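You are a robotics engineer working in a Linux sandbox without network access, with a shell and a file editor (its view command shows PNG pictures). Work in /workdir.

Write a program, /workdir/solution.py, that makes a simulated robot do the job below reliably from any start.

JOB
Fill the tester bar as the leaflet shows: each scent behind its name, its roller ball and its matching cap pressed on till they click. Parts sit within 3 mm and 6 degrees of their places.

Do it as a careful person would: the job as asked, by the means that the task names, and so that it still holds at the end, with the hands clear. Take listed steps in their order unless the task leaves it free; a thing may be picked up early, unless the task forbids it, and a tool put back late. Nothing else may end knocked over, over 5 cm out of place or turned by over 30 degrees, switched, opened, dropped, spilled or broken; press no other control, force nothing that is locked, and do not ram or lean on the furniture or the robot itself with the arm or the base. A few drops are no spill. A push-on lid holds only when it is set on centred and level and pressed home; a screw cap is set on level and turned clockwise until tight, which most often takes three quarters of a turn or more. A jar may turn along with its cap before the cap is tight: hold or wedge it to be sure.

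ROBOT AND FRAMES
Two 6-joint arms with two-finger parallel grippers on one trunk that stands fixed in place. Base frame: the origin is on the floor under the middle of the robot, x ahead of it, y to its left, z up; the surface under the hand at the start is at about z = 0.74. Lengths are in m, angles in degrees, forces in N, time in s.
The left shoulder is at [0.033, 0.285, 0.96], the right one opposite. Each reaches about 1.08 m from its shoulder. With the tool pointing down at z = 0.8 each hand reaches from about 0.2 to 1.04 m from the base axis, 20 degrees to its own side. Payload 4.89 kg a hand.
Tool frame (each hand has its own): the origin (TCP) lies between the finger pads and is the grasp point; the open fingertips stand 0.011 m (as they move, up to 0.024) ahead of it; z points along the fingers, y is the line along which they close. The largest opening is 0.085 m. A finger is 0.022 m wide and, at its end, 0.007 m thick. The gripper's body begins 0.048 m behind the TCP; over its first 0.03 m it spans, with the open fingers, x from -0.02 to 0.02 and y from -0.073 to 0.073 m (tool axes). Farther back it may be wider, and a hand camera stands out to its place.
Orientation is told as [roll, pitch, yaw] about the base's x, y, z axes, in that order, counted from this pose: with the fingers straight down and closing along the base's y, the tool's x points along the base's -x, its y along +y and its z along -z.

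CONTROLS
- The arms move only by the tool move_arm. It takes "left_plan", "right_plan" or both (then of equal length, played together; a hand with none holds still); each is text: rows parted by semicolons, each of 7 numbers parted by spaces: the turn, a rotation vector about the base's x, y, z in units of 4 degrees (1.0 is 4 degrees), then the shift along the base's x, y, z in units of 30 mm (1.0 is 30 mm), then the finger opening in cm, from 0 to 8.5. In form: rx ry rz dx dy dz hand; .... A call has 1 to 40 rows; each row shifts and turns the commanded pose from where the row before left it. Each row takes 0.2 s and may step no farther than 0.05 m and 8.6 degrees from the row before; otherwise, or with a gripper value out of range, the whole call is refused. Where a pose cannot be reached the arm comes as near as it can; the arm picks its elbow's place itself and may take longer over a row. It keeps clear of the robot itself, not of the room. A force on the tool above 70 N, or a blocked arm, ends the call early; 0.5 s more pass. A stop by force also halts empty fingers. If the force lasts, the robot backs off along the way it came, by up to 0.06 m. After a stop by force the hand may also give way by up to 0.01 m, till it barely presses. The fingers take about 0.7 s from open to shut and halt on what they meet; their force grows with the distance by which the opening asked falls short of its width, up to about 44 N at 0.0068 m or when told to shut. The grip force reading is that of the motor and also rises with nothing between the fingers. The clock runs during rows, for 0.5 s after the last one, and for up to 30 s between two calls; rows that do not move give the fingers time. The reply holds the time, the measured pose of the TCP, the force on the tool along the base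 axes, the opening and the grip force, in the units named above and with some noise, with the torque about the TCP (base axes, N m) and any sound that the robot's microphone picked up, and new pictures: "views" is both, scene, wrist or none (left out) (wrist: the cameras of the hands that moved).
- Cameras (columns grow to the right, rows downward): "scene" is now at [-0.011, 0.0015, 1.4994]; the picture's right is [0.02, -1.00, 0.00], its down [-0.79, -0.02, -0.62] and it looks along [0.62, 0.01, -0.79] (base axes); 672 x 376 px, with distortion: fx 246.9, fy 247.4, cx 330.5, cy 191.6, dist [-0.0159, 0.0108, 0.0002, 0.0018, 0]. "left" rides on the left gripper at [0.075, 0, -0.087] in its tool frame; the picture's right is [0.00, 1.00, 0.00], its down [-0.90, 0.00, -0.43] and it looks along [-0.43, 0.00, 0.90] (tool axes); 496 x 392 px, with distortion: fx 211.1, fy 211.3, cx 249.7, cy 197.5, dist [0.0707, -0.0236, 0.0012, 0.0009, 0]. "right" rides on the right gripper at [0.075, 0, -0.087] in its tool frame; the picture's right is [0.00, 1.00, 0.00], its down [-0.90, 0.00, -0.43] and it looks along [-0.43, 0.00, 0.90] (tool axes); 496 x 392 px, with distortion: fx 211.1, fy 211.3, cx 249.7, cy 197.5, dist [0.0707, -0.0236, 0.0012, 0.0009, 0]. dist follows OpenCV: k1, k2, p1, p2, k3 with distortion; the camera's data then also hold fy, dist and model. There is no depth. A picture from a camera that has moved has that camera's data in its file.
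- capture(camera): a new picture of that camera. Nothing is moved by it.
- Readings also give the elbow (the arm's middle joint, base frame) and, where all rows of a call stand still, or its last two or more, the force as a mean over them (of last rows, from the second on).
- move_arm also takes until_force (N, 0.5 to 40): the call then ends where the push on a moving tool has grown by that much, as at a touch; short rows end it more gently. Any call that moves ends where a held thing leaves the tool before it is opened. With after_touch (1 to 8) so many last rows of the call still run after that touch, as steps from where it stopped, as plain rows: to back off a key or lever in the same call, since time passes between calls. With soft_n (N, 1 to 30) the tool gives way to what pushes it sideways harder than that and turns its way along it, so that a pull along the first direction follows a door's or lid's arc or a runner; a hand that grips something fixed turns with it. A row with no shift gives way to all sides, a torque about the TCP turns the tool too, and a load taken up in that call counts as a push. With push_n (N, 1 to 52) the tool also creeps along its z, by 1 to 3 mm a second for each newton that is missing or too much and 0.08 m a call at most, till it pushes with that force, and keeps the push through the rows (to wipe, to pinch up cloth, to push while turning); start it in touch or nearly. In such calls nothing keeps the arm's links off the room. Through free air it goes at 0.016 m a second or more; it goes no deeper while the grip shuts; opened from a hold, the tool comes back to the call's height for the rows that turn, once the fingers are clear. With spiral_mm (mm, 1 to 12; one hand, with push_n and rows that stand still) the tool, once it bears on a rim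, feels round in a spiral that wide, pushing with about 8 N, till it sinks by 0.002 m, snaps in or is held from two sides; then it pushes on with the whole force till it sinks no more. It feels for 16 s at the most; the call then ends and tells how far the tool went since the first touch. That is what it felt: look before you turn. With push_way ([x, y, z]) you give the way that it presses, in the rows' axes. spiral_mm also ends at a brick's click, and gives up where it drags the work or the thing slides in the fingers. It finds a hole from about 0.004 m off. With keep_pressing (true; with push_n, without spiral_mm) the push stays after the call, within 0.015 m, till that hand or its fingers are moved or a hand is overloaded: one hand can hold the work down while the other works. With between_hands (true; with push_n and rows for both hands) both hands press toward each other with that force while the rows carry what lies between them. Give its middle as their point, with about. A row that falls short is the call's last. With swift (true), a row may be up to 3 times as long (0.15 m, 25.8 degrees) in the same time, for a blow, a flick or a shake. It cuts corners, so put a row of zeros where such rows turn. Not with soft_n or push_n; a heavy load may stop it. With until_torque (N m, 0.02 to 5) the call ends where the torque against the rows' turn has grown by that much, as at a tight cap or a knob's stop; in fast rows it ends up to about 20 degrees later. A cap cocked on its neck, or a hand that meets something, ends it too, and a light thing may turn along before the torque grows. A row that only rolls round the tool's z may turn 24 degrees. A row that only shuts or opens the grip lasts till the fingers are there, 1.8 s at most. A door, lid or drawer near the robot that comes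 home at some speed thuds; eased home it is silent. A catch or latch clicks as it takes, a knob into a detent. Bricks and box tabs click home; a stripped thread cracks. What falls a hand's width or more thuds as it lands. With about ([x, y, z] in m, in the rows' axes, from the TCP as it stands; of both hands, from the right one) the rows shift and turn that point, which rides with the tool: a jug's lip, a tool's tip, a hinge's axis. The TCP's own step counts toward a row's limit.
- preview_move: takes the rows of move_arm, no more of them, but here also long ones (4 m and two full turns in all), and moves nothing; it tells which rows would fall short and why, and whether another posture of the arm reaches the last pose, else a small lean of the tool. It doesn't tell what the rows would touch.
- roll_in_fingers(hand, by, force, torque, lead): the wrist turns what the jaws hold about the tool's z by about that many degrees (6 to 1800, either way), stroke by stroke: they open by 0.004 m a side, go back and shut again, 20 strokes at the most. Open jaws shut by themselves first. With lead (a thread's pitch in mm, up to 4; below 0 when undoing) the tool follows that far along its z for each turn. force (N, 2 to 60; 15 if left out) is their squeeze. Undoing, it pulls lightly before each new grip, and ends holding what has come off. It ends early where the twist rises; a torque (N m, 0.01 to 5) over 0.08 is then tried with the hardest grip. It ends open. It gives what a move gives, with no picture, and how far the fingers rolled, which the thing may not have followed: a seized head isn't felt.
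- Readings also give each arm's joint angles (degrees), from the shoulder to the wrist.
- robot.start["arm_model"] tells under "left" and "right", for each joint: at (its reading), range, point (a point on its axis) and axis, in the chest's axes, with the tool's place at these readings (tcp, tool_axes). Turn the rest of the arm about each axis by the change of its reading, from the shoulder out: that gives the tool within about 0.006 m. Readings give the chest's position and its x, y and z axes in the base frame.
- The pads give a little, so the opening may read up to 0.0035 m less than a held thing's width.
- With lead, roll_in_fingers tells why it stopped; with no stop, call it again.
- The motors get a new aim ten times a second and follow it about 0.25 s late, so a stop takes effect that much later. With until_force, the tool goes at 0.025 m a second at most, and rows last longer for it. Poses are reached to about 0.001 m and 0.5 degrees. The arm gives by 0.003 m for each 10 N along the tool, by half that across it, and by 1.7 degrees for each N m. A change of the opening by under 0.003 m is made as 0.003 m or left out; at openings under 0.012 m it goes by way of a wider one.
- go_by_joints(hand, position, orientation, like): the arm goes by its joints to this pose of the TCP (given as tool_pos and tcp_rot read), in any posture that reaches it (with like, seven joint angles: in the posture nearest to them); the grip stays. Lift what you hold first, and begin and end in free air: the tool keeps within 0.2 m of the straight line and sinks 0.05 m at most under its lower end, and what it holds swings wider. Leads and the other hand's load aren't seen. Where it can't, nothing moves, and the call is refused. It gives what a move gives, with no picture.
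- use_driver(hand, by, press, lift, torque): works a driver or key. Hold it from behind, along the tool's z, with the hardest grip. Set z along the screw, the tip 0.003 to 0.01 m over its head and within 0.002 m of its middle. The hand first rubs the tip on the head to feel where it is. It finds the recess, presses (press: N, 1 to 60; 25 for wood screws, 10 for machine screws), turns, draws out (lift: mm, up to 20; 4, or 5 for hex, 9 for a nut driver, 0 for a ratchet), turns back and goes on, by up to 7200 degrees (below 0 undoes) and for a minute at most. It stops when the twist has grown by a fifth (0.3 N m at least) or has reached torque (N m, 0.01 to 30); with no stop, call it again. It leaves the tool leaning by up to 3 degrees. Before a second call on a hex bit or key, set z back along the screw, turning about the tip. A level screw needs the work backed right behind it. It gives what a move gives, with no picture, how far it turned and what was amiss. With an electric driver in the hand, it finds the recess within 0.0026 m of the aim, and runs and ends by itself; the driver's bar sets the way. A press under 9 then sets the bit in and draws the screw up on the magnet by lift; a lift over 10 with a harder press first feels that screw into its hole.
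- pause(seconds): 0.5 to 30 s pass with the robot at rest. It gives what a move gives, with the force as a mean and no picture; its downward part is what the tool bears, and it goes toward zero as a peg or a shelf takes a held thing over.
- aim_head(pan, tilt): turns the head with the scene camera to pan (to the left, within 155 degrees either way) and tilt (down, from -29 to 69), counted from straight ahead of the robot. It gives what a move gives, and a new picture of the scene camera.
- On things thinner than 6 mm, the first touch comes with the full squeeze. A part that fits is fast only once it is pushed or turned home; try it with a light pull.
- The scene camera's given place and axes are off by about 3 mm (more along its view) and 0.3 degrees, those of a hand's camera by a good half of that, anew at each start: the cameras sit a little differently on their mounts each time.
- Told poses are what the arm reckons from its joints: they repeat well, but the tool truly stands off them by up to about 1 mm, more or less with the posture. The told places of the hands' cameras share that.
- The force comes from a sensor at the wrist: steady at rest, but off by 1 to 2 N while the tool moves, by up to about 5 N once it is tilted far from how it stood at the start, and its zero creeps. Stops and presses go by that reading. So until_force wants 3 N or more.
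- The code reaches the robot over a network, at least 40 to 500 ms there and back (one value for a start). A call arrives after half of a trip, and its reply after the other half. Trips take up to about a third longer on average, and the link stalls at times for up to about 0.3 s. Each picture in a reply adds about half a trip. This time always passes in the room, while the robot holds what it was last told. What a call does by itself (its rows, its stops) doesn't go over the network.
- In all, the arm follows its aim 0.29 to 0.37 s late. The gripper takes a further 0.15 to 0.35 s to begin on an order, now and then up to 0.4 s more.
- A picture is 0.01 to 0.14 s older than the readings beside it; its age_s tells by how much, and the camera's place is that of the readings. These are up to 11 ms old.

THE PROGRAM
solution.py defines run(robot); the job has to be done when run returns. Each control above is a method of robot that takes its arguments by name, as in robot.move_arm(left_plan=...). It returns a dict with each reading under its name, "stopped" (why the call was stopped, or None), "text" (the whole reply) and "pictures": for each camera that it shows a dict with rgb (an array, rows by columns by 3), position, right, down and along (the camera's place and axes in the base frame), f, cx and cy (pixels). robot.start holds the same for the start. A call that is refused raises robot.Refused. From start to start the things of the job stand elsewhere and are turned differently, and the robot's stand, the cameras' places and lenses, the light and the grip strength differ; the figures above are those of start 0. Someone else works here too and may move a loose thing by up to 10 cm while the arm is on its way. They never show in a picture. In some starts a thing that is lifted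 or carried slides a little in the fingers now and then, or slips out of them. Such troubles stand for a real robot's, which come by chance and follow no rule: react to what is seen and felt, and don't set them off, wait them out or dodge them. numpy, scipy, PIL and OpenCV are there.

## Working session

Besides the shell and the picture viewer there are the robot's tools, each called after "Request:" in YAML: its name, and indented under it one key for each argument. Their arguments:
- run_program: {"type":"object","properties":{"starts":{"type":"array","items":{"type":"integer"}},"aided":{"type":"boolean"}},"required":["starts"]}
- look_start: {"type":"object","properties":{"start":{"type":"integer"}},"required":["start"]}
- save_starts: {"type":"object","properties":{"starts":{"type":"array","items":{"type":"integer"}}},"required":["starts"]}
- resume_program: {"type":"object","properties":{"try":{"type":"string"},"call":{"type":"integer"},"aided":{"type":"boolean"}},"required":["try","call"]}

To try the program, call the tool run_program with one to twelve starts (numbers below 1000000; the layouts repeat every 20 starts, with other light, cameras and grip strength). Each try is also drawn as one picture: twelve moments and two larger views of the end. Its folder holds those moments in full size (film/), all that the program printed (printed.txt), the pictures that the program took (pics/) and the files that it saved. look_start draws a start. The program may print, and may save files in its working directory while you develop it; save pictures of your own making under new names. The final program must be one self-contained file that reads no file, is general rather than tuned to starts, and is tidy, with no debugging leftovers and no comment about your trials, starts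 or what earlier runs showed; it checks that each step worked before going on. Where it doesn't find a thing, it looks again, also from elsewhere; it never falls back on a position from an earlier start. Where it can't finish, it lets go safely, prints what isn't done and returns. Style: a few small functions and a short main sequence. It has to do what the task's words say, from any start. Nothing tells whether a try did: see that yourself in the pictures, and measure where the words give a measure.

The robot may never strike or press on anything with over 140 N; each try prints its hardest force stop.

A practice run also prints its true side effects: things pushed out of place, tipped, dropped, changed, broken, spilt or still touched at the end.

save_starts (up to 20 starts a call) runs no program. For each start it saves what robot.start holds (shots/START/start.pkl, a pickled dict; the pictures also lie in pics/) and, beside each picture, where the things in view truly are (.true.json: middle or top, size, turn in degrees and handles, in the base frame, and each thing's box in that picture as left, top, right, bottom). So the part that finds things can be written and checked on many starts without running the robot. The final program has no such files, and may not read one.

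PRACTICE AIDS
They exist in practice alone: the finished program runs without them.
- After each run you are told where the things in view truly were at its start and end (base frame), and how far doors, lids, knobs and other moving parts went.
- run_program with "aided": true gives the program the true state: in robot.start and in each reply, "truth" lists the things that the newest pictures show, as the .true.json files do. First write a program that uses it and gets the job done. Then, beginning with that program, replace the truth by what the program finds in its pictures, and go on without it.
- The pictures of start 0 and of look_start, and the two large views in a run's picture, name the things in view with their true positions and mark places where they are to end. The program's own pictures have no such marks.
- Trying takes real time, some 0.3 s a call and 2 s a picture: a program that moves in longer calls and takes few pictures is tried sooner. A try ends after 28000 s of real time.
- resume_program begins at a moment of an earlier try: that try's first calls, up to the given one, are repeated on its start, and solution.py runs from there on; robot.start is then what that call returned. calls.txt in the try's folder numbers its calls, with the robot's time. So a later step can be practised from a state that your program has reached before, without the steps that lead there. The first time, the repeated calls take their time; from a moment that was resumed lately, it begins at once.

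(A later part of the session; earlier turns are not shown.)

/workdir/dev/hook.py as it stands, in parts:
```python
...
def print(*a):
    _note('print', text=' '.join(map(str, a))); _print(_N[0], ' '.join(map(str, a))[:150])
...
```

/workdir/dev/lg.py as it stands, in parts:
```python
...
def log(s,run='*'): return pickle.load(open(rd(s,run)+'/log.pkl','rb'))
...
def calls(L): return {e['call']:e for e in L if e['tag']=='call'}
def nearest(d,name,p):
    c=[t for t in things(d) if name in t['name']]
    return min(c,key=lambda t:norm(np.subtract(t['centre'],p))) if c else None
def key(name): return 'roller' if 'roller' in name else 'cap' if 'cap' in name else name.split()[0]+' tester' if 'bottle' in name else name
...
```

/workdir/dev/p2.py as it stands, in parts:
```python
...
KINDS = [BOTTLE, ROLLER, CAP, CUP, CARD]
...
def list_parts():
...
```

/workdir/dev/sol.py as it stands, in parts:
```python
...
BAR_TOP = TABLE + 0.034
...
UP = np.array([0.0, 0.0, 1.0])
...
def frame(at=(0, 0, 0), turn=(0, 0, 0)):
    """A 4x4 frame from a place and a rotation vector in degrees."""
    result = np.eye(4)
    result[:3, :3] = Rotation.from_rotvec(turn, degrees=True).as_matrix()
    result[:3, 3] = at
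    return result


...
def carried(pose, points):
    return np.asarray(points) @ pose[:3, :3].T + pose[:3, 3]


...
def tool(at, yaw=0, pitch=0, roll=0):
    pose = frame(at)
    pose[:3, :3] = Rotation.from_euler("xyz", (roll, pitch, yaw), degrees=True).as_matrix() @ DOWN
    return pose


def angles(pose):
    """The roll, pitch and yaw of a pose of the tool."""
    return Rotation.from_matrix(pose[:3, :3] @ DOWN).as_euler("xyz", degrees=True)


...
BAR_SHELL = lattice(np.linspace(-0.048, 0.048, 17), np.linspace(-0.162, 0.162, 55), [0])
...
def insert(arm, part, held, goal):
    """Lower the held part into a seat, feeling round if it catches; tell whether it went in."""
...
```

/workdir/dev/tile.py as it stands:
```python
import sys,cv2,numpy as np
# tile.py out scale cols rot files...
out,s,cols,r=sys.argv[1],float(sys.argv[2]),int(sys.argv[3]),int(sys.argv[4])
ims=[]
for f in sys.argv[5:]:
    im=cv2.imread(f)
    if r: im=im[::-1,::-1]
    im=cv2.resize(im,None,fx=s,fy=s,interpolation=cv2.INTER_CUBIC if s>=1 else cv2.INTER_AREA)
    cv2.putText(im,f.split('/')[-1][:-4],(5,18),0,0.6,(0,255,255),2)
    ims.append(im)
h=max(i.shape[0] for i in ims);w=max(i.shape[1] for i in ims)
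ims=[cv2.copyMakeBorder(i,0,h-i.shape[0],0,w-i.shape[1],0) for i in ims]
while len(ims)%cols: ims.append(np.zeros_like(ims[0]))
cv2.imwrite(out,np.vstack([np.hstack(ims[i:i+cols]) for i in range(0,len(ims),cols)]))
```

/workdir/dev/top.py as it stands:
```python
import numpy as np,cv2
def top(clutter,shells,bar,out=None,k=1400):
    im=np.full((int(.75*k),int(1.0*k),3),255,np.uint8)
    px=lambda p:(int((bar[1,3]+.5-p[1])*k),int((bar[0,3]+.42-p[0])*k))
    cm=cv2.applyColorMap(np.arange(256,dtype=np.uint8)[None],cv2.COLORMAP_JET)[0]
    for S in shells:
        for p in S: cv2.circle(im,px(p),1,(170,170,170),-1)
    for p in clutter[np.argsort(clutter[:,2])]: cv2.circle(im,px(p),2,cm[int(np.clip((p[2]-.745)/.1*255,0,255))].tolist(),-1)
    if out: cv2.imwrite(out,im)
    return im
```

```bash
cd /workdir/dev; python3 lg.py 43 832 843 cup; python3 lg.py 43 912 920 cup; python3 lg.py 43 1010 1020 header;  python3 lg.py 43 1085 1092 header; echo; python3 lg.py 45 140 245 'fern' | cut -c1-170 | head -60
```

```text
832 mov r t1338 [0.5931, 0.0607, 0.8624] [0.1, -0.1, -89.7] F[0.2, -1.7, 17.5] w0.0 | [0.561, -0.403, 0.784] y54 t0
833 mov r t1339 [0.5934, 0.0607, 0.8622] [0.2, 0.0, -89.7] F[-0.2, -1.9, 23.5] w0.0 | [0.561, -0.403, 0.784] y54 t0
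834 mov r t1340 [0.5937, 0.0604, 0.8614] [0.2, 0.0, -89.7] F[-2.0, -3.0, 26.8] w0.0 HEARD snap | [0.561, -0.403, 0.784] y54 t0
   * press {'part': 'rose cap', 'push': 26.8}
   * fit_in {'part': 'rose cap'}
   * plan {'part': 'blotter cup', 'side': 'right', 'grasp': [0.5707, -0.4061, 0.7976, 0.0, 24.0, -30.0], 'release': [0.6043, -0.169, 0.8076, 0.0, 24.0, -59.0], 'width': 0.0336, 'gaps': [0.005, 0.0158]}
835 mov r t1342 [0.5919, 0.0597, 0.9414] [-0.2, -0.1, -89.7] F[-0.2, -0.7, -0.9] w0.0 | [0.561, -0.403, 0.784] y54 t0
836 mov r t1344 [0.594, 0.0603, 0.9545] [0.3, 0.3, -89.7] F[0.7, 0.2, -0.7] w0.0 | [0.561, -0.403, 0.784] y54 t0
837 mov r t1349 [0.5412, -0.4586, 0.9548] [23.9, -0.1, 60.0] F[-1.1, 0.4, -0.7] w0.0 | [0.561, -0.403, 0.784] y54 t0
838 mov r t1351 [0.5413, -0.4586, 0.9547] [23.9, 0.0, 60.0] F[-0.6, 0.3, -0.1] w0.0851 | [0.561, -0.403, 0.784] y54 t0
839 cap r
   * refit {'ok': np.True_, 'part': 'blotter cup', 'pose': [0.5617, -0.4018, 0.7401, 0.0, 0.0, 1.0], 'n': 1}
840 mov r t1356 [0.568, -0.4066, 0.9546] [-0.1, 23.8, -29.9] F[-0.4, 0.4, -0.3] w0.0464 | [0.561, -0.403, 0.784] y54 t0
841 mov r t1357 [0.5694, -0.4059, 0.8527] [-0.1, 23.9, -29.9] F[-1.1, 0.6, -0.7] w0.0464 | [0.561, -0.403, 0.784] y54 t0
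842 cap r
   * refit {'ok': np.False_, 'part': 'blotter cup', 'pose': [0.5619, -0.4022, 0.7401, 0.0, 0.0, 1.0], 'n': 2}
   * print {'text': 'blotter cup: it is not where it was'}
843 mov r t1359 [0.5688, -0.4061, 0.9556] [0.3, 23.9, -29.8] F[-0.7, 0.6, -0.3] w0.0464 | [0.561, -0.403, 0.784] y54 t0
912 cap l
   * sight_bar {'ok': True, 'bar': [0.5962, -0.0287, 0.774, 0.0, 0.0, 1.0]}
   * survey {'bar': [0.5962, -0.0287, 0.774, 0.0, 0.0, 1.0]}
   * plan {'part': 'blotter cup', 'side': 'right', 'grasp': [0.5678, -0.3954, 0.7974, 0.0, 24.0, 60.0], 'release': [0.5973, -0.1697, 0.8074, 0.0, 24.0, -104.0], 'width': 0.0336, 'gaps': [-0.0019, 0.0188]}
913 mov l t1431 [0.4502, 0.5005, 1.0499] [-0.1, 0.1, 0.0] F[0.9, 1.6, -0.4] w0.0 | [0.561, -0.403, 0.784] y54 t0
914 mov r t1434 [0.5159, -0.365, 0.9541] [-24.2, 0.3, -29.8] F[1.9, 0.7, 0.2] w0.0464 | [0.561, -0.403, 0.784] y54 t0
915 mov r t1436 [0.5159, -0.365, 0.9542] [-24.1, 0.3, -29.8] F[1.6, 0.5, 0.3] w0.0851 | [0.561, -0.403, 0.784] y54 t0
916 cap r
   * refit {'ok': np.True_, 'part': 'blotter cup', 'pose': [0.5617, -0.4026, 0.7399, 0.0, 0.0, 1.0], 'n': 1}
917 mov r t1440 [0.5662, -0.3959, 0.9546] [0.1, 24.0, 59.9] F[0.7, 1.4, 0.0] w0.0464 | [0.561, -0.403, 0.784] y54 t0
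918 mov r t1442 [0.5654, -0.3953, 0.8527] [0.1, 24.1, 59.8] F[1.3, 0.1, 0.4] w0.0464 | [0.561, -0.403, 0.784] y54 t0
919 cap r
   * refit {'ok': np.False_, 'part': 'blotter cup', 'pose': [0.5616, -0.4024, 0.7399, 0.0, 0.0, 1.0], 'n': 2}
   * print {'text': 'blotter cup: it is not where it was'}
920 mov r t1444 [0.5657, -0.3955, 0.9552] [-0.2, 23.9, 59.8] F[1.3, 1.1, 0.7] w0.0464 | [0.561, -0.403, 0.784] y54 t0
1010 mov r t1550 [0.6, -0.1657, 0.8338] [0.0, 11.7, -74.3] F[0.5, -0.7, -0.7] w0.0334 | [0.769, 0.201, 0.809] y-93 t2
1011 mov r t1552 [0.5986, -0.1654, 0.8349] [0.0, 11.7, -74.3] F[0.0, -0.5, -1.6] w0.0334 | [0.769, 0.201, 0.809] y-93 t2
1012 mov r t1553 [0.5997, -0.1656, 0.8346] [0.0, 11.7, -74.3] F[-0.6, -0.6, -1.2] w0.0334 | [0.769, 0.201, 0.809] y-93 t2
1013 mov r t1557 [0.5998, -0.1657, 0.8068] [0.0, 11.7, -74.3] F[-0.4, -0.3, 0.7] w0.0334 uf12 TOUCH | [0.769, 0.201, 0.809] y-93 t2
   * insert {'part': 'blotter cup', 'ok': True, 'goal': [0.5985, -0.1624, 0.7501, 0.0, 0.0, 1.0], 'pose': [0.599, -0.1627, 0.7503, -0.0, 0.01, 1.0]}
1014 mov r t1558 [0.6001, -0.1647, 0.8068] [0.0, 11.7, -74.3] F[-0.3, -0.2, 0.2] w0.0471 | [0.769, 0.201, 0.809] y-93 t2
   * fit_in {'part': 'blotter cup'}
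   * plan {'part': 'header card', 'side': 'right', 'grasp': [0.566, 0.052, 0.874, 0.0, 0.0, 52.0], 'release': [0.6308, -0.0065, 0.8801, 0.0, 0.0, 91.0], 'width': 0.003, 'gaps': [0.1591, 0.1348]}
1015 mov r t1560 [0.5993, -0.1654, 0.9554] [-0.2, 11.9, -74.4] F[-0.5, -0.9, -0.4] w0.0471 | [0.769, 0.201, 0.809] y-93 t2
1016 mov r t1562 [0.5192, 0.0892, 0.9541] [0.1, -0.1, -38.0] F[0.1, -0.7, -0.9] w0.0471 | [0.769, 0.201, 0.809] y-93 t2
1017 mov r t1564 [0.5191, 0.089, 0.9551] [0.2, 0.0, -38.0] F[0.1, -1.1, -0.4] w0.0471 | [0.769, 0.201, 0.809] y-93 t2
1018 mov r t1565 [0.5191, 0.089, 0.9551] [0.2, 0.0, -38.0] F[-0.1, -1.3, -0.2] w0.0851 | [0.769, 0.201, 0.809] y-93 t2
1019 cap r
   * refit {'ok': np.False_, 'part': 'header card', 'pose': [0.5643, 0.0515, 0.744, 0.0, 0.0, 1.0], 'n': 1}
   * print {'text': 'header card: it is not where it was'}
1020 mov r t1568 [0.3737, -0.1143, 1.0] [-0.1, 0.1, -0.3] F[0.3, -1.0, -0.8] w0.0851 | [0.769, 0.201, 0.809] y-93 t2
1085 mov l t1628 [0.3742, 0.0656, 1.0] [0.0, 0.2, 0.0] F[0.5, 0.5, -0.5] w0.0 | [0.769, 0.201, 0.809] y-93 t2
1086 cap l
1087 mov l t1630 [0.4028, 0.0935, 0.9998] [0.2, 0.0, 0.0] F[-0.1, 0.4, 0.0] w0.0 | [0.769, 0.201, 0.809] y-93 t2
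1088 cap l
   * sight_bar {'ok': True, 'bar': [0.5961, -0.0291, 0.7741, 0.0, 0.0, 1.0]}
   * survey {'bar': [0.5961, -0.0291, 0.7741, 0.0, 0.0, 1.0]}
   * plan {'part': 'header card', 'side': 'left', 'grasp': [0.57, 0.076, 0.874, 0.0, 0.0, 76.0], 'release': [0.6313, -0.0067, 0.8801, 0.0, 0.0, 91.0], 'width': 0.003, 'gaps': [0.1356, 0.132]}
1089 mov l t1635 [0.5116, 0.0908, 0.9548] [-0.2, 0.0, -14.1] F[0.6, 1.3, 0.0] w0.0 | [0.769, 0.201, 0.809] y-93 t2
1090 mov l t1637 [0.5115, 0.0909, 0.9551] [-0.2, -0.2, -14.1] F[0.5, 1.4, -0.4] w0.0847 | [0.769, 0.201, 0.809] y-93 t2
1091 cap l
   * refit {'ok': np.False_, 'part': 'header card', 'pose': [0.5694, 0.0748, 0.744, 0.0, 0.0, 1.0], 'n': 1}
   * print {'text': 'header card: it is not where it was'}
1092 mov l t1640 [0.3605, 0.294, 0.9992] [0.0, 0.2, -0.1] F[1.0, 1.4, 0.7] w0.0847 | [0.769, 0.201, 0.809] y-93 t2

140 cap l
   * sight_bar {'ok': True, 'bar': [0.6, 0.0343, 0.7741, 0.0, 0.0, 1.0]}
141 mov l t215 [0.5959, 0.1229, 0.9553] [0.0, 0.0, -74.9] F[-0.1, -0.3, 0.1] w0.0199 | [0.601, 0.339, 0.773] y172 t0
142 mov l t217 [0.5954, 0.1233, 0.8436] [0.0, 0.0, -74.8] F[-0.1, -0.3, -0.2] w0.0199 | [0.601, 0.339, 0.773] y172 t0
143 mov l t218 [0.5956, 0.1225, 0.843] [0.0, 0.0, -74.8] F[-0.2, -0.4, 0.3] w0.0199 | [0.601, 0.339, 0.773] y172 t0
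144 mov l t219 [0.5956, 0.1228, 0.843] [0.0, 0.0, -74.8] F[-0.1, 0.0, 0.4] w0.0199 | [0.601, 0.339, 0.773] y172 t0
145 mov l t224 [0.5957, 0.1235, 0.8136] [0.1, 0.0, -74.8] F[0.5, 0.4, 0.8] w0.0196 uf12 TOUCH | [0.601, 0.339, 0.773] y172 t0
   * insert {'part': 'rose bottle', 'ok': True, 'goal': [0.5956, 0.1223, 0.7501, 0.0, 0.0, 1.0], 'pose': [0.5959, 0.123, 0.7489, -0.0, -0.0, 1.0]}
146 mov l t225 [0.5956, 0.1235, 0.8136] [0.0, 0.0, -74.8] F[0.2, 0.1, 0.5] w0.0336 | [0.601, 0.339, 0.773] y172 t0
   * fit_in {'part': 'rose bottle'}
   * plan {'part': 'fern bottle', 'side': 'left', 'grasp': [0.5997, 0.3303, 0.8076, 0.0, 24.0, -90.0], 'release': [0.5978, 0.0708, 0.8176, 0.0, 24.0, -75.0], 'width': 0.0
147 mov l t227 [0.5956, 0.1233, 0.9553] [0.1, 0.0, -74.8] F[-0.2, -0.1, -0.1] w0.0336 | [0.601, 0.339, 0.773] y172 t0
148 mov l t231 [0.5395, 0.33, 0.9548] [23.6, -0.1, -0.1] F[0.4, 0.9, -0.4] w0.0331 | [0.601, 0.339, 0.773] y172 t0
149 mov l t233 [0.5392, 0.3295, 0.955] [23.7, 0.0, -0.1] F[0.2, 0.3, -0.1] w0.0848 | [0.601, 0.339, 0.773] y172 t0
150 cap l
   * refit {'ok': np.True_, 'part': 'fern bottle', 'pose': [0.6007, 0.3377, 0.7401, 0.0, 0.0, 1.0], 'n': 1}
151 mov l t238 [0.6008, 0.3299, 0.9552] [0.2, 24.2, -90.2] F[0.1, 0.3, 0.3] w0.0329 | [0.601, 0.339, 0.773] y172 t0
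152 mov l t239 [0.6009, 0.3299, 0.8619] [-0.2, 23.9, -89.8] F[0.3, 0.2, -0.1] w0.0329 | [0.601, 0.339, 0.773] y172 t0
153 cap l
   * refit {'ok': np.True_, 'part': 'fern bottle', 'pose': [0.6011, 0.338, 0.7391, 0.0, 0.0, 1.0], 'n': 2}
154 mov l t241 [0.601, 0.3296, 0.8518] [-0.2, 23.9, -90.3] F[0.2, 0.1, -0.1] w0.0329 | [0.601, 0.339, 0.773] y172 t0
155 mov l t242 [0.6008, 0.3308, 0.8514] [-0.1, 23.9, -90.3] F[0.2, 0.5, -0.3] w0.0329 | [0.601, 0.339, 0.773] y172 t0
156 mov l t243 [0.6007, 0.3299, 0.8518] [-0.1, 23.9, -90.3] F[0.3, 0.3, -0.4] w0.0329 | [0.601, 0.339, 0.773] y172 t0
157 mov l t244 [0.6017, 0.3297, 0.8516] [-0.2, 23.9, -90.3] F[0.1, 0.2, -0.4] w0.0329 | [0.601, 0.339, 0.773] y172 t0
158 mov l t246 [0.6018, 0.3309, 0.8515] [-0.1, 23.9, -90.3] F[0.0, 0.2, -0.5] w0.0329 | [0.601, 0.339, 0.773] y172 t0
159 mov l t247 [0.6005, 0.3298, 0.8516] [-0.1, 23.9, -90.3] F[0.0, 0.3, -0.6] w0.0329 | [0.601, 0.339, 0.773] y172 t0
160 mov l t250 [0.6008, 0.3298, 0.8056] [-0.2, 23.9, -90.3] F[-0.5, 0.2, 0.1] w0.0329 uf8 | [0.601, 0.339, 0.773] y172 t0
161 mov l t252 [0.6007, 0.3298, 0.8056] [-0.2, 23.9, -90.4] F[-0.5, 0.4, 0.6] w0.0196 | [0.601, 0.339, 0.773] y172 t0
   * pick {'part': 'fern bottle', 'held': [-0.0195, 0.0, 0.0642, 0.41, -0.0, -0.91]}
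162 mov l t254 [0.6012, 0.33, 0.956] [-0.1, 23.9, -90.3] F[-0.1, 0.7, -0.6] w0.0196 | [0.601, 0.339, 0.924] y173 t0
163 mov l t258 [0.5945, 0.0778, 0.9541] [-0.1, 0.1, 0.4] F[-0.1, 0.0, -0.3] w0.0196 | [0.599, 0.078, 0.92] y-99 t22
164 mov l t259 [0.5954, 0.0781, 0.9551] [-0.1, 0.1, -0.1] F[-0.6, -0.3, -0.2] w0.0196 | [0.6, 0.078, 0.921] y-100 t22
165 cap l
   * sight_bar {'ok': True, 'bar': [0.5999, 0.0341, 0.7741, 0.0, 0.0, 1.0]}
166 mov l t263 [0.5986, 0.0708, 0.9551] [0.1, 23.9, -75.0] F[0.4, 0.2, -0.4] w0.0196 | [0.596, 0.081, 0.921] y-176 t5
167 mov l t264 [0.598, 0.0697, 0.955] [0.1, 23.9, -74.5] F[0.3, 0.2, -0.2] w0.0196 | [0.595, 0.08, 0.921] y-175 t5
168 mov l t265 [0.5978, 0.0707, 0.844] [-0.2, 24.1, -75.1] F[0.2, 0.3, -0.2] w0.0196 | [0.595, 0.081, 0.81] y-176 t5
169 mov l t267 [0.598, 0.0699, 0.8447] [-0.2, 24.0, -75.0] F[0.8, 0.6, -0.5] w0.0196 | [0.595, 0.08, 0.811] y-176 t5
170 mov l t269 [0.5983, 0.0696, 0.8402] [-0.3, 24.3, -75.1] F[0.3, 0.0, -0.1] w0.0196 uf12 TOUCH | [0.595, 0.08, 0.806] y-176 t6
171 mov l t270 [0.5984, 0.0701, 0.8481] [0.0, 24.0, -74.9] F[-0.1, 0.5, -1.1] w0.0196 | [0.595, 0.081, 0.814] y-176 t5
172 mov l t271 [0.5981, 0.0698, 0.8448] [0.0, 24.0, -74.9] F[0.5, 0.3, -0.3] w0.0196 | [0.595, 0.08, 0.811] y-176 t5
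173 mov l t272 [0.5993, 0.07, 0.844] [0.0, 24.0, -74.9] F[0.1, 0.6, -0.2] w0.0196 | [0.596, 0.081, 0.81] y-176 t5
174 mov l t273 [0.5992, 0.0698, 0.845] [0.0, 24.0, -74.9] F[0.3, 0.7, -0.5] w0.0196 | [0.596, 0.081, 0.811] y-176 t5
175 mov l t274 [0.5992, 0.0698, 0.8449] [0.0, 24.0, -74.9] F[0.3, 0.4, -0.2] w0.0196 | [0.596, 0.081, 0.811] y-176 t5
176 mov l t276 [0.5981, 0.0707, 0.8447] [0.0, 24.0, -74.9] F[0.5, 0.3, -0.7] w0.0196 | [0.595, 0.081, 0.811] y-176 t5
177 mov l t277 [0.599, 0.0706, 0.8446] [0.0, 24.0, -74.9] F[0.3, 0.6, -0.5] w0.0196 | [0.596, 0.081, 0.811] y-176 t5
178 mov l t279 [0.5991, 0.0698, 0.8399] [-0.1, 24.3, -74.9] F[-0.2, 0.1, 0.6] w0.0196 uf12 TOUCH | [0.596, 0.081, 0.806] y-176 t7
179 mov l t280 [0.5992, 0.0701, 0.8481] [-0.2, 23.9, -75.0] F[0.2, 0.4, -0.5] w0.0196 | [0.596, 0.081, 0.814] y-176 t6
180 mov l t281 [0.5969, 0.07, 0.8447] [0.4, 24.2, -74.3] F[-0.6, 0.3, 0.0] w0.0196 | [0.594, 0.081, 0.811] y-175 t7
181 mov l t282 [0.5969, 0.07, 0.8447] [0.2, 24.2, -74.4] F[-0.2, 0.9, -0.1] w0.0196 | [0.594, 0.081, 0.811] y-175 t6
182 mov l t284 [0.5969, 0.0696, 0.8403] [0.4, 24.4, -74.4] F[1.0, 0.5, 0.6] w0.0196 uf12 TOUCH | [0.594, 0.081, 0.807] y-175 t7
183 mov l t286 [0.5962, 0.0696, 0.8482] [0.2, 23.9, -74.4] F[0.4, 0.0, -0.8] w0.0196 | [0.593, 0.081, 0.814] y-175 t6
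184 mov l t287 [0.5985, 0.0713, 0.8448] [-0.3, 24.0, -75.2] F[0.3, 0.0, -0.1] w0.0196 | [0.595, 0.082, 0.811] y-176 t7
185 mov l t288 [0.5985, 0.0713, 0.8449] [-0.3, 24.0, -75.2] F[0.3, 0.2, 0.0] w0.0196 | [0.595, 0.082, 0.811] y-176 t7
186 mov l t289 [0.5985, 0.0713, 0.8449] [-0.3, 24.0, -75.2] F[0.4, 0.1, -0.2] w0.0196 | [0.595, 0.082, 0.811] y-176 t7
187 mov l t290 [0.5985, 0.0713, 0.8436] [-0.3, 24.0, -75.2] F[0.2, 0.7, -0.4] w0.0196 | [0.595, 0.082, 0.81] y-176 t7
188 mov l t291 [0.5995, 0.0702, 0.8445] [-0.3, 24.0, -75.2] F[0.5, 0.0, 0.1] w0.0196 | [0.596, 0.081, 0.811] y-176 t7
189 mov l t292 [0.5985, 0.0713, 0.8446] [-0.3, 24.0, -75.2] F[-0.2, 0.2, -0.1] w0.0196 | [0.595, 0.082, 0.811] y-176 t7
190 mov l t294 [0.5985, 0.0705, 0.8402] [-0.4, 24.3, -75.2] F[0.5, 0.0, 0.9] w0.0196 uf12 TOUCH | [0.595, 0.082, 0.806] y-176 t8
191 mov l t296 [0.5983, 0.071, 0.8484] [0.1, 24.3, -75.0] F[0.1, 0.4, -0.6] w0.0196 | [0.595, 0.082, 0.815] y-176 t8
```

```bash
cd /workdir/dev; cat > st2.py <<'E'
from lg import *
def stats(s,verbose=True):
    L=log(s);C=calls(L);out=[]
    for i,e in enumerate(L):
        if e['tag']=='plan': pl=e
        if e['tag']=='refit': rf=e
        if e['tag']=='insert':
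            cs=[C[n] for n in range(e['first']+1,e['call']+1)];lows=[c for c in cs if c['args'].get('until_force')];sd=cs[0]['side']
            pk=[x for x in L[:i] if x['tag']=='pick'][-1]
            kind=[k for k in KINDS if k.name in e['part']][0]
            mid=carried(rf['pose'],UP*kind.height/2);t=nearest(C[rf['call']-1]['d'],key(e['part']),mid)
            ve=(mid-t['centre'])*1000 if t else np.zeros(3)*np.nan
            pre=C[lows[0]['call']-1]['d'];P=tool(pre[sd+'_tool_pos'],*pre[sd+'_tcp_rot'][::-1])@pk['held'];mid=carried(P,UP*kind.height/2)
            t=nearest(pre,key(e['part']),mid);he=(mid-t['centre'])*1000 if t else np.zeros(3)*np.nan
            b=nearest(pre,'tester bar',mid);B=frame([*b['centre'][:2],BAR_TOP],UP*(b['yaw']+90)) if b else None
            nx=[x for x in L[i:i+40] if x['tag'] in('press','fit_in','print')]
            out.append(dict(s=s,part=e['part'],kind=kind.name,n=len(lows),ok=e['ok'],lean=angles(pl['grasp'])[1],ve=ve,he=he,tilt=t and t['tilt'],depth=(e['pose'][2,3]-e['goal'][2,3])*1000,gaps=np.array(pl['gaps'])*1000,side=sd[0],call=e['call'],
               push=nx[0].get('push') if nx else None,miss=(P[:2,3]-e['goal'][:2,3])*1000))
    return out
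if __name__=='__main__':
    R=[r for s in sys.argv[1:] for r in stats(int(s))]
    for r in R:
        if r['n']>1 or not r['ok'] or r['gaps'].min()<3 or (r['tilt'] or 0)>2 or np.abs(r['he']).max()>2.5: print(r['s'],r['call'],r['part'],r['side'],'n',r['n'],r['ok'],'lean %.0f'%r['lean'],'ve',r['ve'].round(1),'he',r['he'].round(1),'tilt',r['tilt'],'d %.1f'%r['depth'],'gaps',r['gaps'].round())
    for k in KINDS:
        Q=[r for r in R if r['kind']==k.name];ve=np.array([r['ve'] for r in Q]);he=np.array([r['he'] for r in Q]);g=np.abs(np.nan_to_num(he,nan=99)).max(1)<6
        d=[r['depth'] for r in Q if r['ok']];pu=[r['push'] for r in Q if r['push'] is not None]
        print(k.name,len(Q),'first try',sum(r['n']==1 for r in Q),'leaned',sum(abs(r['lean'])>1 for r in Q),'ve',np.nanmedian(ve,0).round(1),np.nanstd(ve[np.abs(ve).max(1)<6],0).round(1),'he',he[g].mean(0).round(1),he[g].std(0).round(1),'depth',np.percentile(d,[0,50,100]).round(1),'press',len(pu),np.percentile(pu,[0,50,100]).round() if pu else '','miss',np.std([r['miss'] for r in Q]).round(2))
E
python3 st2.py 40 41 42 43 44 45
python3 - <<'E'
import sys;sys.path.insert(0,'/workdir/dev')
from lg import *
from top import top
ims=[]
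for s in (40,42,43,45):
    L=log(s);e=[x for x in L if x['tag']=='survey'][0];P=list_parts()
    sh=[carried(e['parts'][p.name],p.kind.shell) for p in P if e['parts'][p.name] is not None]
    ims.append(top(e['clutter'],sh+[carried(e['bar'],BAR_SHELL)],e['bar'],k=900));print(s,e['cpu'],len(e['clutter']))
cv2.imwrite('/tmp/a.png',np.vstack([np.hstack(ims[:2]),np.hstack(ims[2:])]))
E
```

```text
40 194 lilac bottle l n 3 True lean 0 ve [1.7 0.6 0. ] he [0.6 1.5 0.9] tilt 0 d 0.3 gaps [133.  22.]
40 267 peony roller ball l n 1 True lean 0 ve [-40.2 -18.3   0.6] he [-82.4 367.4  74.7] tilt 0 d 0.8 gaps [ 15. 120.]
40 331 fern roller ball r n 1 True lean 0 ve [ 1.  -0.1  0.8] he [ 0.9 -0.5  0.2] tilt 4 d 1.1 gaps [30. 25.]
40 385 lilac roller ball r n 5 True lean 0 ve [0.7 0.4 0.6] he [ 0.6 -0.9 -0.6] tilt 0 d 1.4 gaps [ 7. 25.]
40 417 lagoon roller ball r n 1 True lean 0 ve [-41.4 -18.2   0.7] he [  0.9 -43.7  11.3] tilt 0 d 1.4 gaps [25. 25.]
40 481 rose cap r n 1 True lean 0 ve [ 1.3  0.6 -1.1] he [ 1.  -0.2 -0.8] tilt 1 d 0.3 gaps [ 3. 25.]
40 515 lagoon cap r n 1 True lean -12 ve [-60.5 -72.5   4.7] he [   1.  -131.5   29.3] tilt 0 d 0.1 gaps [ 6. 24.]
40 538 honey cap r n 1 True lean 24 ve [-75.3 -18.8   4. ] he [   0.9 -174.9   29.1] tilt 0 d -0.8 gaps [-1. 21.]
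40 1104 header card l n 1 True lean -24 ve [-0.8  0.   0. ] he [ 1.1 -0.2 -0.6] tilt 0 d -0.2 gaps [  0. 103.]
41 152 rose bottle l n 3 True lean 0 ve [ 0.7 -0.1 -0.8] he [ 0.7  1.3 -0.6] tilt 0 d -1.1 gaps [24. 22.]
41 268 peony roller ball r n 1 True lean 0 ve [-41.1 -20.    0.7] he [-89.2 340.   75. ] tilt 0 d 1.6 gaps [ 15. 136.]
41 343 fern roller ball r n 2 True lean 0 ve [-0.1  0.2  1.1] he [-0.1 -0.1  0.5] tilt 1 d 1.1 gaps [ 6. 25.]
41 370 lilac roller ball r n 1 True lean 0 ve [-41.1 -19.4   0.6] he [ -1.4 -42.6  11.3] tilt 0 d 1.7 gaps [24. 25.]
41 456 rose cap r n 1 True lean 0 ve [-0.5  0.5 -0. ] he [ 0.2  0.4 -0.4] tilt 0 d 1.0 gaps [ 1. 25.]
41 629 lagoon cap l n 3 True lean 0 ve [53.3 65.6  6.4] he [ -1.6 -88.2  28.9] tilt 0 d 2.7 gaps [10. 25.]
41 663 honey cap l n 1 True lean -12 ve [155.1 -10.4 -65.6] he [-90.8  -2.7 100. ] tilt 90 d 1.8 gaps [23. 22.]
42 128 peony bottle l n 3 True lean -12 ve [-2.  -1.1  0.5] he [-2.2 -0.3  0.7] tilt 1 d 0.9 gaps [31. 63.]
42 290 peony roller ball r n 1 True lean 0 ve [-44.6  10.7   0.8] he [ -1.1 376.6  74.1] tilt 0 d 1.0 gaps [ 14. 135.]
42 332 fern roller ball r n 1 True lean 0 ve [-43.7  11.4   0.7] he [ -1.6 -44.8  11.1] tilt 0 d 1.4 gaps [ 6. 25.]
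42 472 rose cap r n 1 True lean 0 ve [ 0.1 -2.   0.1] he [ 0.  -1.8  0.6] tilt 0 d 1.7 gaps [-3. 21.]
42 504 lilac cap r n 1 True lean 0 ve [ 127.2 -240.5  -66.2] he [ -1.1 -88.6  29.3] tilt 0 d 1.2 gaps [ 1. 25.]
42 540 lagoon cap r n 1 True lean 24 ve [ 126.8 -106.9  -65.4] he [  -2.7 -132.7   28.4] tilt 0 d 2.1 gaps [ 1. 23.]
42 573 honey cap r n 1 True lean -12 ve [ 10.4 -96.1   5.3] he [  -3.9 -176.6   28.8] tilt 0 d 1.9 gaps [ 9. 20.]
42 796 blotter cup r n 1 True lean -24 ve [-0.2 -1.1  1. ] he [-0.2 -2.3  0.8] tilt 0 d 0.7 gaps [-2.  5.]
43 274 honey bottle l n 3 True lean -12 ve [ 0.6 -0.6  0.6] he [ 1.4  0.8 -0.2] tilt 0 d 0.4 gaps [20. 22.]
43 310 peony roller ball l n 2 True lean 0 ve [-44.9  -7.7   1. ] he [-66.5 343.5  74.7] tilt 0 d 1.8 gaps [ 10. 120.]
43 345 rose roller ball r n 1 True lean 0 ve [-44.6  -6.2   0.8] he [-21.9 305.3  74.8] tilt 0 d 1.8 gaps [ 3. 25.]
43 400 lilac roller ball r n 1 True lean 24 ve [0.6 0.7 1. ] he [-0.5  0.   0.3] tilt 0 d 1.8 gaps [ 2. 25.]
43 611 lagoon cap r n 1 True lean 0 ve [-10.1 -82.1   0.1] he [  -0.4 -175.8   29.1] tilt 0 d 1.1 gaps [ 2. 25.]
43 647 honey cap r n 1 True lean 0 ve [  60.5 -110.1    0.1] he [   0.  -220.    29.1] tilt 0 d 0.3 gaps [ 9. 21.]
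43 795 lilac cap r n 1 True lean 0 ve [-186.   -15.1  -66. ] he [ -0.5 -43.8  29.4] tilt 0 d 1.2 gaps [121.  22.]
44 117 peony bottle l n 1 True lean 0 ve [ 0.4 -0.9 -3.1] he [ 0.3  0.  -3.1] tilt 1 d -3.0 gaps [25. 93.]
44 269 peony roller ball r n 1 True lean 0 ve [-42.5 -16.6   1.1] he [-113.9  368.6   74.9] tilt 0 d 1.9 gaps [ 14. 138.]
44 366 lilac roller ball r n 1 True lean 0 ve [-43.4 -16.2   0.8] he [  2.9 -43.7  11.3] tilt 0 d 1.8 gaps [ 5. 25.]
44 486 rose cap r n 1 True lean 0 ve [ 0.7 -0.2 -0.6] he [-0.3 -0.  -0.4] tilt 0 d -0.4 gaps [ 1. 21.]
44 509 lagoon cap r n 1 True lean -12 ve [  29.5 -173.     5.2] he [   5.  -132.1   29.1] tilt 0 d 1.7 gaps [ 2. 24.]
44 535 honey cap r n 1 True lean 12 ve [-10.9 -75.1   4.7] he [   6.9 -175.4   28.6] tilt 0 d 1.3 gaps [-1. 20.]
44 731 blotter cup l n 1 True lean 24 ve [-0.5  0.9 -0.3] he [ 0.2  0.1 -0.4] tilt 0 d -0.4 gaps [-2. 25.]
45 239 fern bottle l n 13 False lean 24 ve [ 0.1 -1.  -0.9] he [ 0.7 -2.1  0.2] tilt 5 d 30.5 gaps [15. 22.]
45 423 fern bottle l n 2 True lean -12 ve [-1.1 -0.5  0.3] he [0.2 2.1 0.7] tilt 1 d 0.6 gaps [ 2. 16.]
45 450 peony roller ball r n 1 True lean 0 ve [-0.  -0.2  1.2] he [0.1 0.5 0.3] tilt 0 d 1.8 gaps [  3. 115.]
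45 518 fern roller ball r n 1 True lean 0 ve [-48.  -45.1   0.8] he [ -0.3 -43.8  11.9] tilt 0 d 1.7 gaps [25. 25.]
45 618 honey roller ball r n 1 True lean 0 ve [  53.7 -174.5  -61.9] he [  1.1 -44.2  11.7] tilt 0 d 2.1 gaps [24. 25.]
45 704 honey cap r n 1 True lean -24 ve [13.1 54.2  5.2] he [   0.1 -132.2   28.6] tilt 0 d 0.4 gaps [10. 25.]
45 871 lilac cap l n 4 True lean 0 ve [-0.8 -0.2 -0. ] he [-0.   1.   0.2] tilt 0 d 1.0 gaps [102.  21.]
45 968 lagoon cap l n 4 True lean 0 ve [-217.9  -92.3  -66. ] he [ -0.3 -44.5  29.4] tilt 0 d 1.0 gaps [103.  22.]
45 1022 header card l n 1 True lean -24 ve [-2.9 -1.   0.2] he [ 0.1 -1.   0. ] tilt 0 d 0.1 gaps [  1. 194.]
bottle 37 first try 31 leaned 7 ve [ 0.5 -0.5 -0.6] [1.1 0.6 0.8] he [ 0.4  0.2 -0.5] [0.8 0.9 1. ] depth [-3.  -0.6  1.1] press 0  miss 0.33
roller ball 36 first try 33 leaned 3 ve [ 0.  -0.1  0.8] [0.4 0.6 0.3] he [ 0.1 -0.   0.6] [0.4 0.7 0.5] depth [0.2 1.7 2.6] press 27 [15. 23. 28.] miss 0.37
cap 35 first try 32 leaned 11 ve [ 0.2 -0.3 -0. ] [0.6 0.8 0.4] he [-0.   0.  -0.2] [0.5 0.8 0.6] depth [-0.8  1.   2.7] press 25 [15. 24. 29.] miss 0.31
blotter cup 6 first try 6 leaned 4 ve [0.1 0.2 0.8] [0.7 0.7 0.5] he [ 0.1 -0.6  0.3] [0.3 0.9 0.4] depth [-0.4  0.3  0.8] press 0  miss 0.25
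header card 6 first try 6 leaned 2 ve [-1.8  0.2  0.1] [0.7 1.3 0.1] he [ 0.3 -0.6  0.1] [0.4 0.6 0.4] depth [-0.2  0.1  0.3] press 0  miss 0.39
40 23.448039656000002 30590
42 23.002927913 28854
43 23.526598522 30897
45 21.77024217 27780
```

View /tmp/a.png

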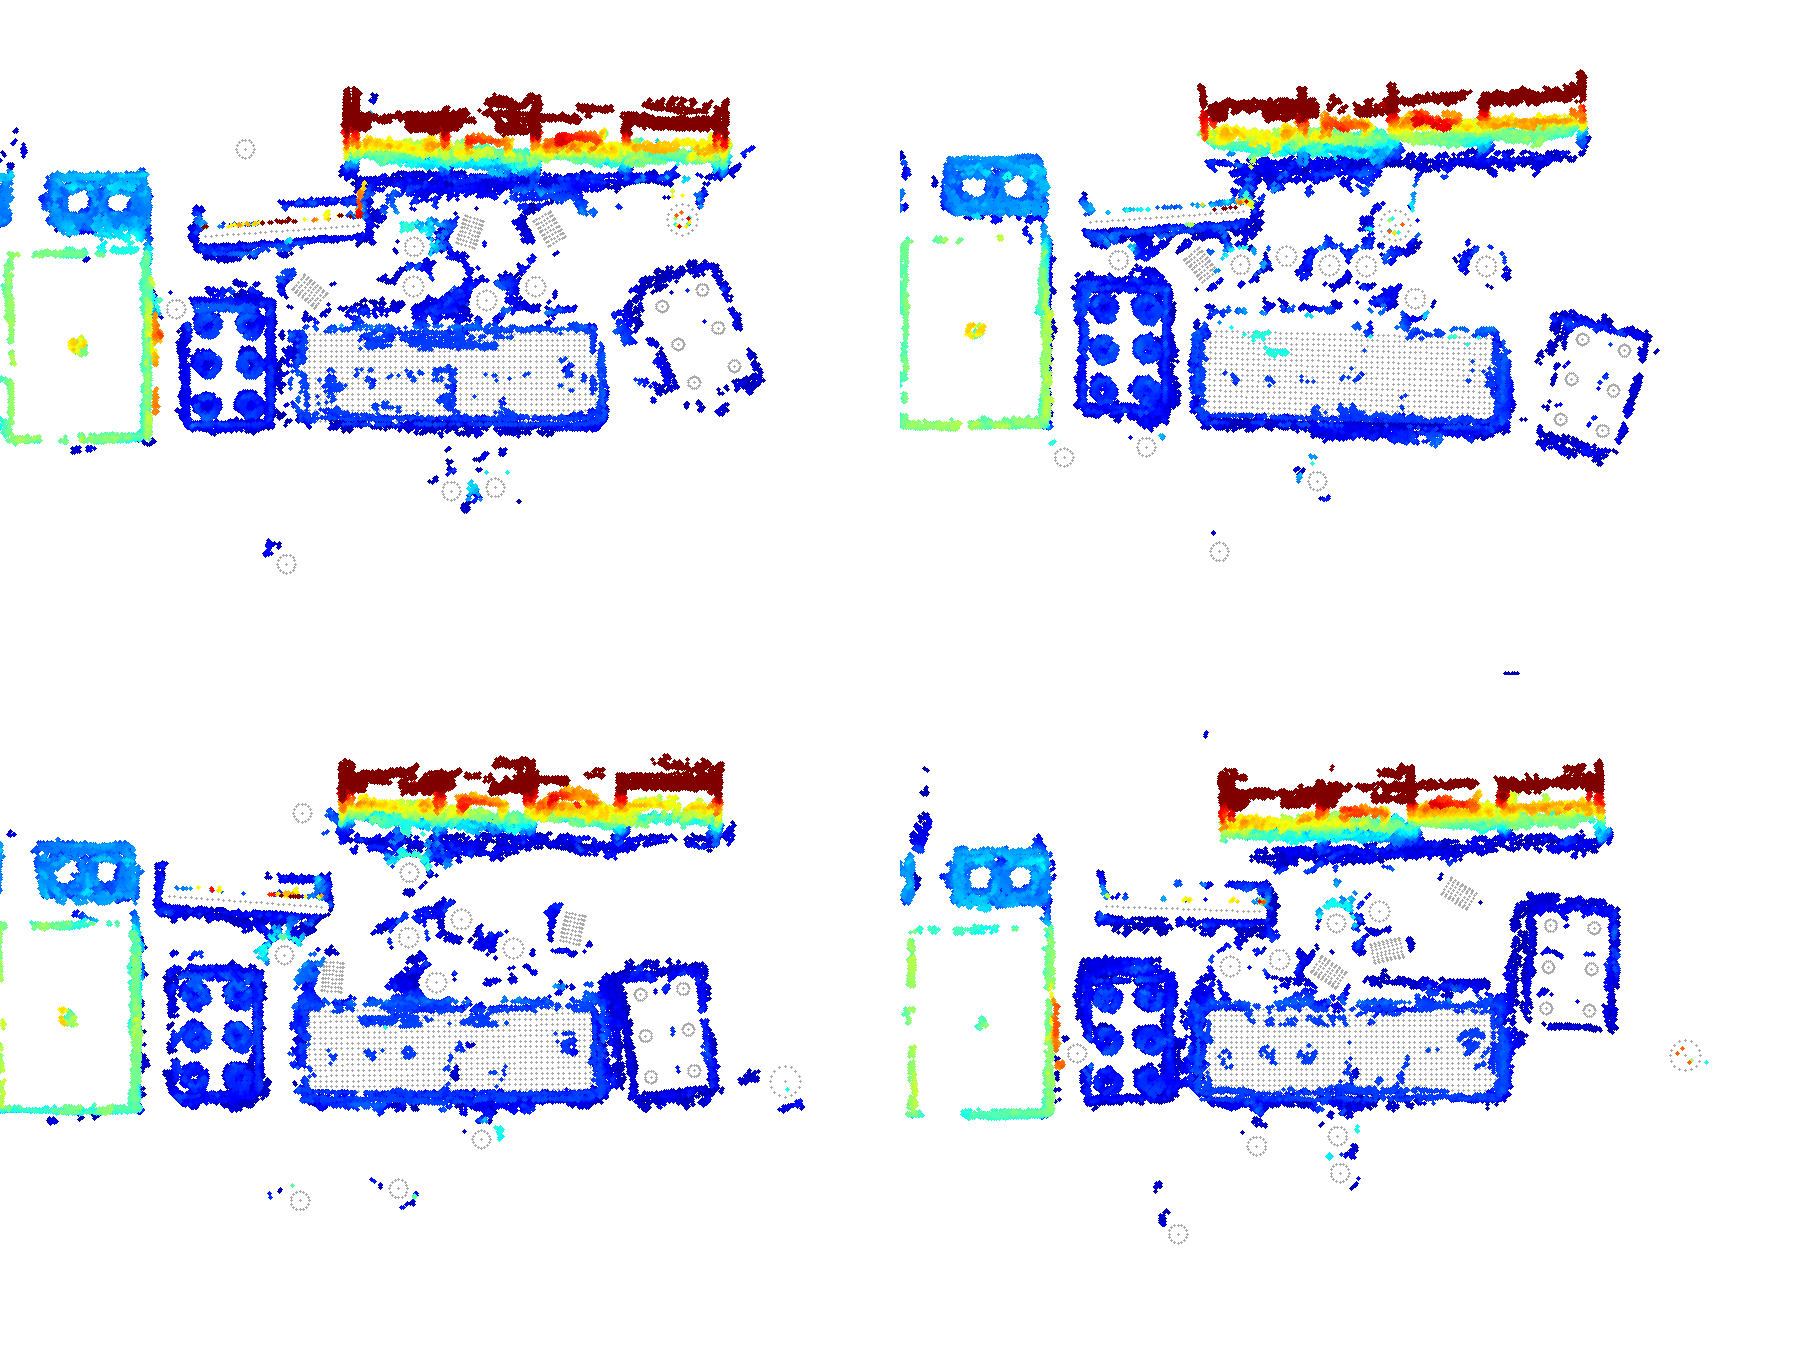

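```bash
cd /workdir; python3 dev/tile.py /tmp/a.png 1.0 3 1 runs/009_start41/pics/50{6,9}_right.png runs/009_start43/pics/{839,842,919}_right.png runs/009_start45/pics/153_left.png
```

```text
[ WARN:0@0.006] global loadsave.cpp:275 findDecoder imread_('runs/009_start41/pics/506_right.png'): can't open/read file: check file path/integrity
Traceback (most recent call last):
  File "/workdir/dev/tile.py", line 7, in <module>
    if r: im=im[::-1,::-1]
             ~~^^^^^^^^^^^
TypeError: 'NoneType' object is not subscriptable
```

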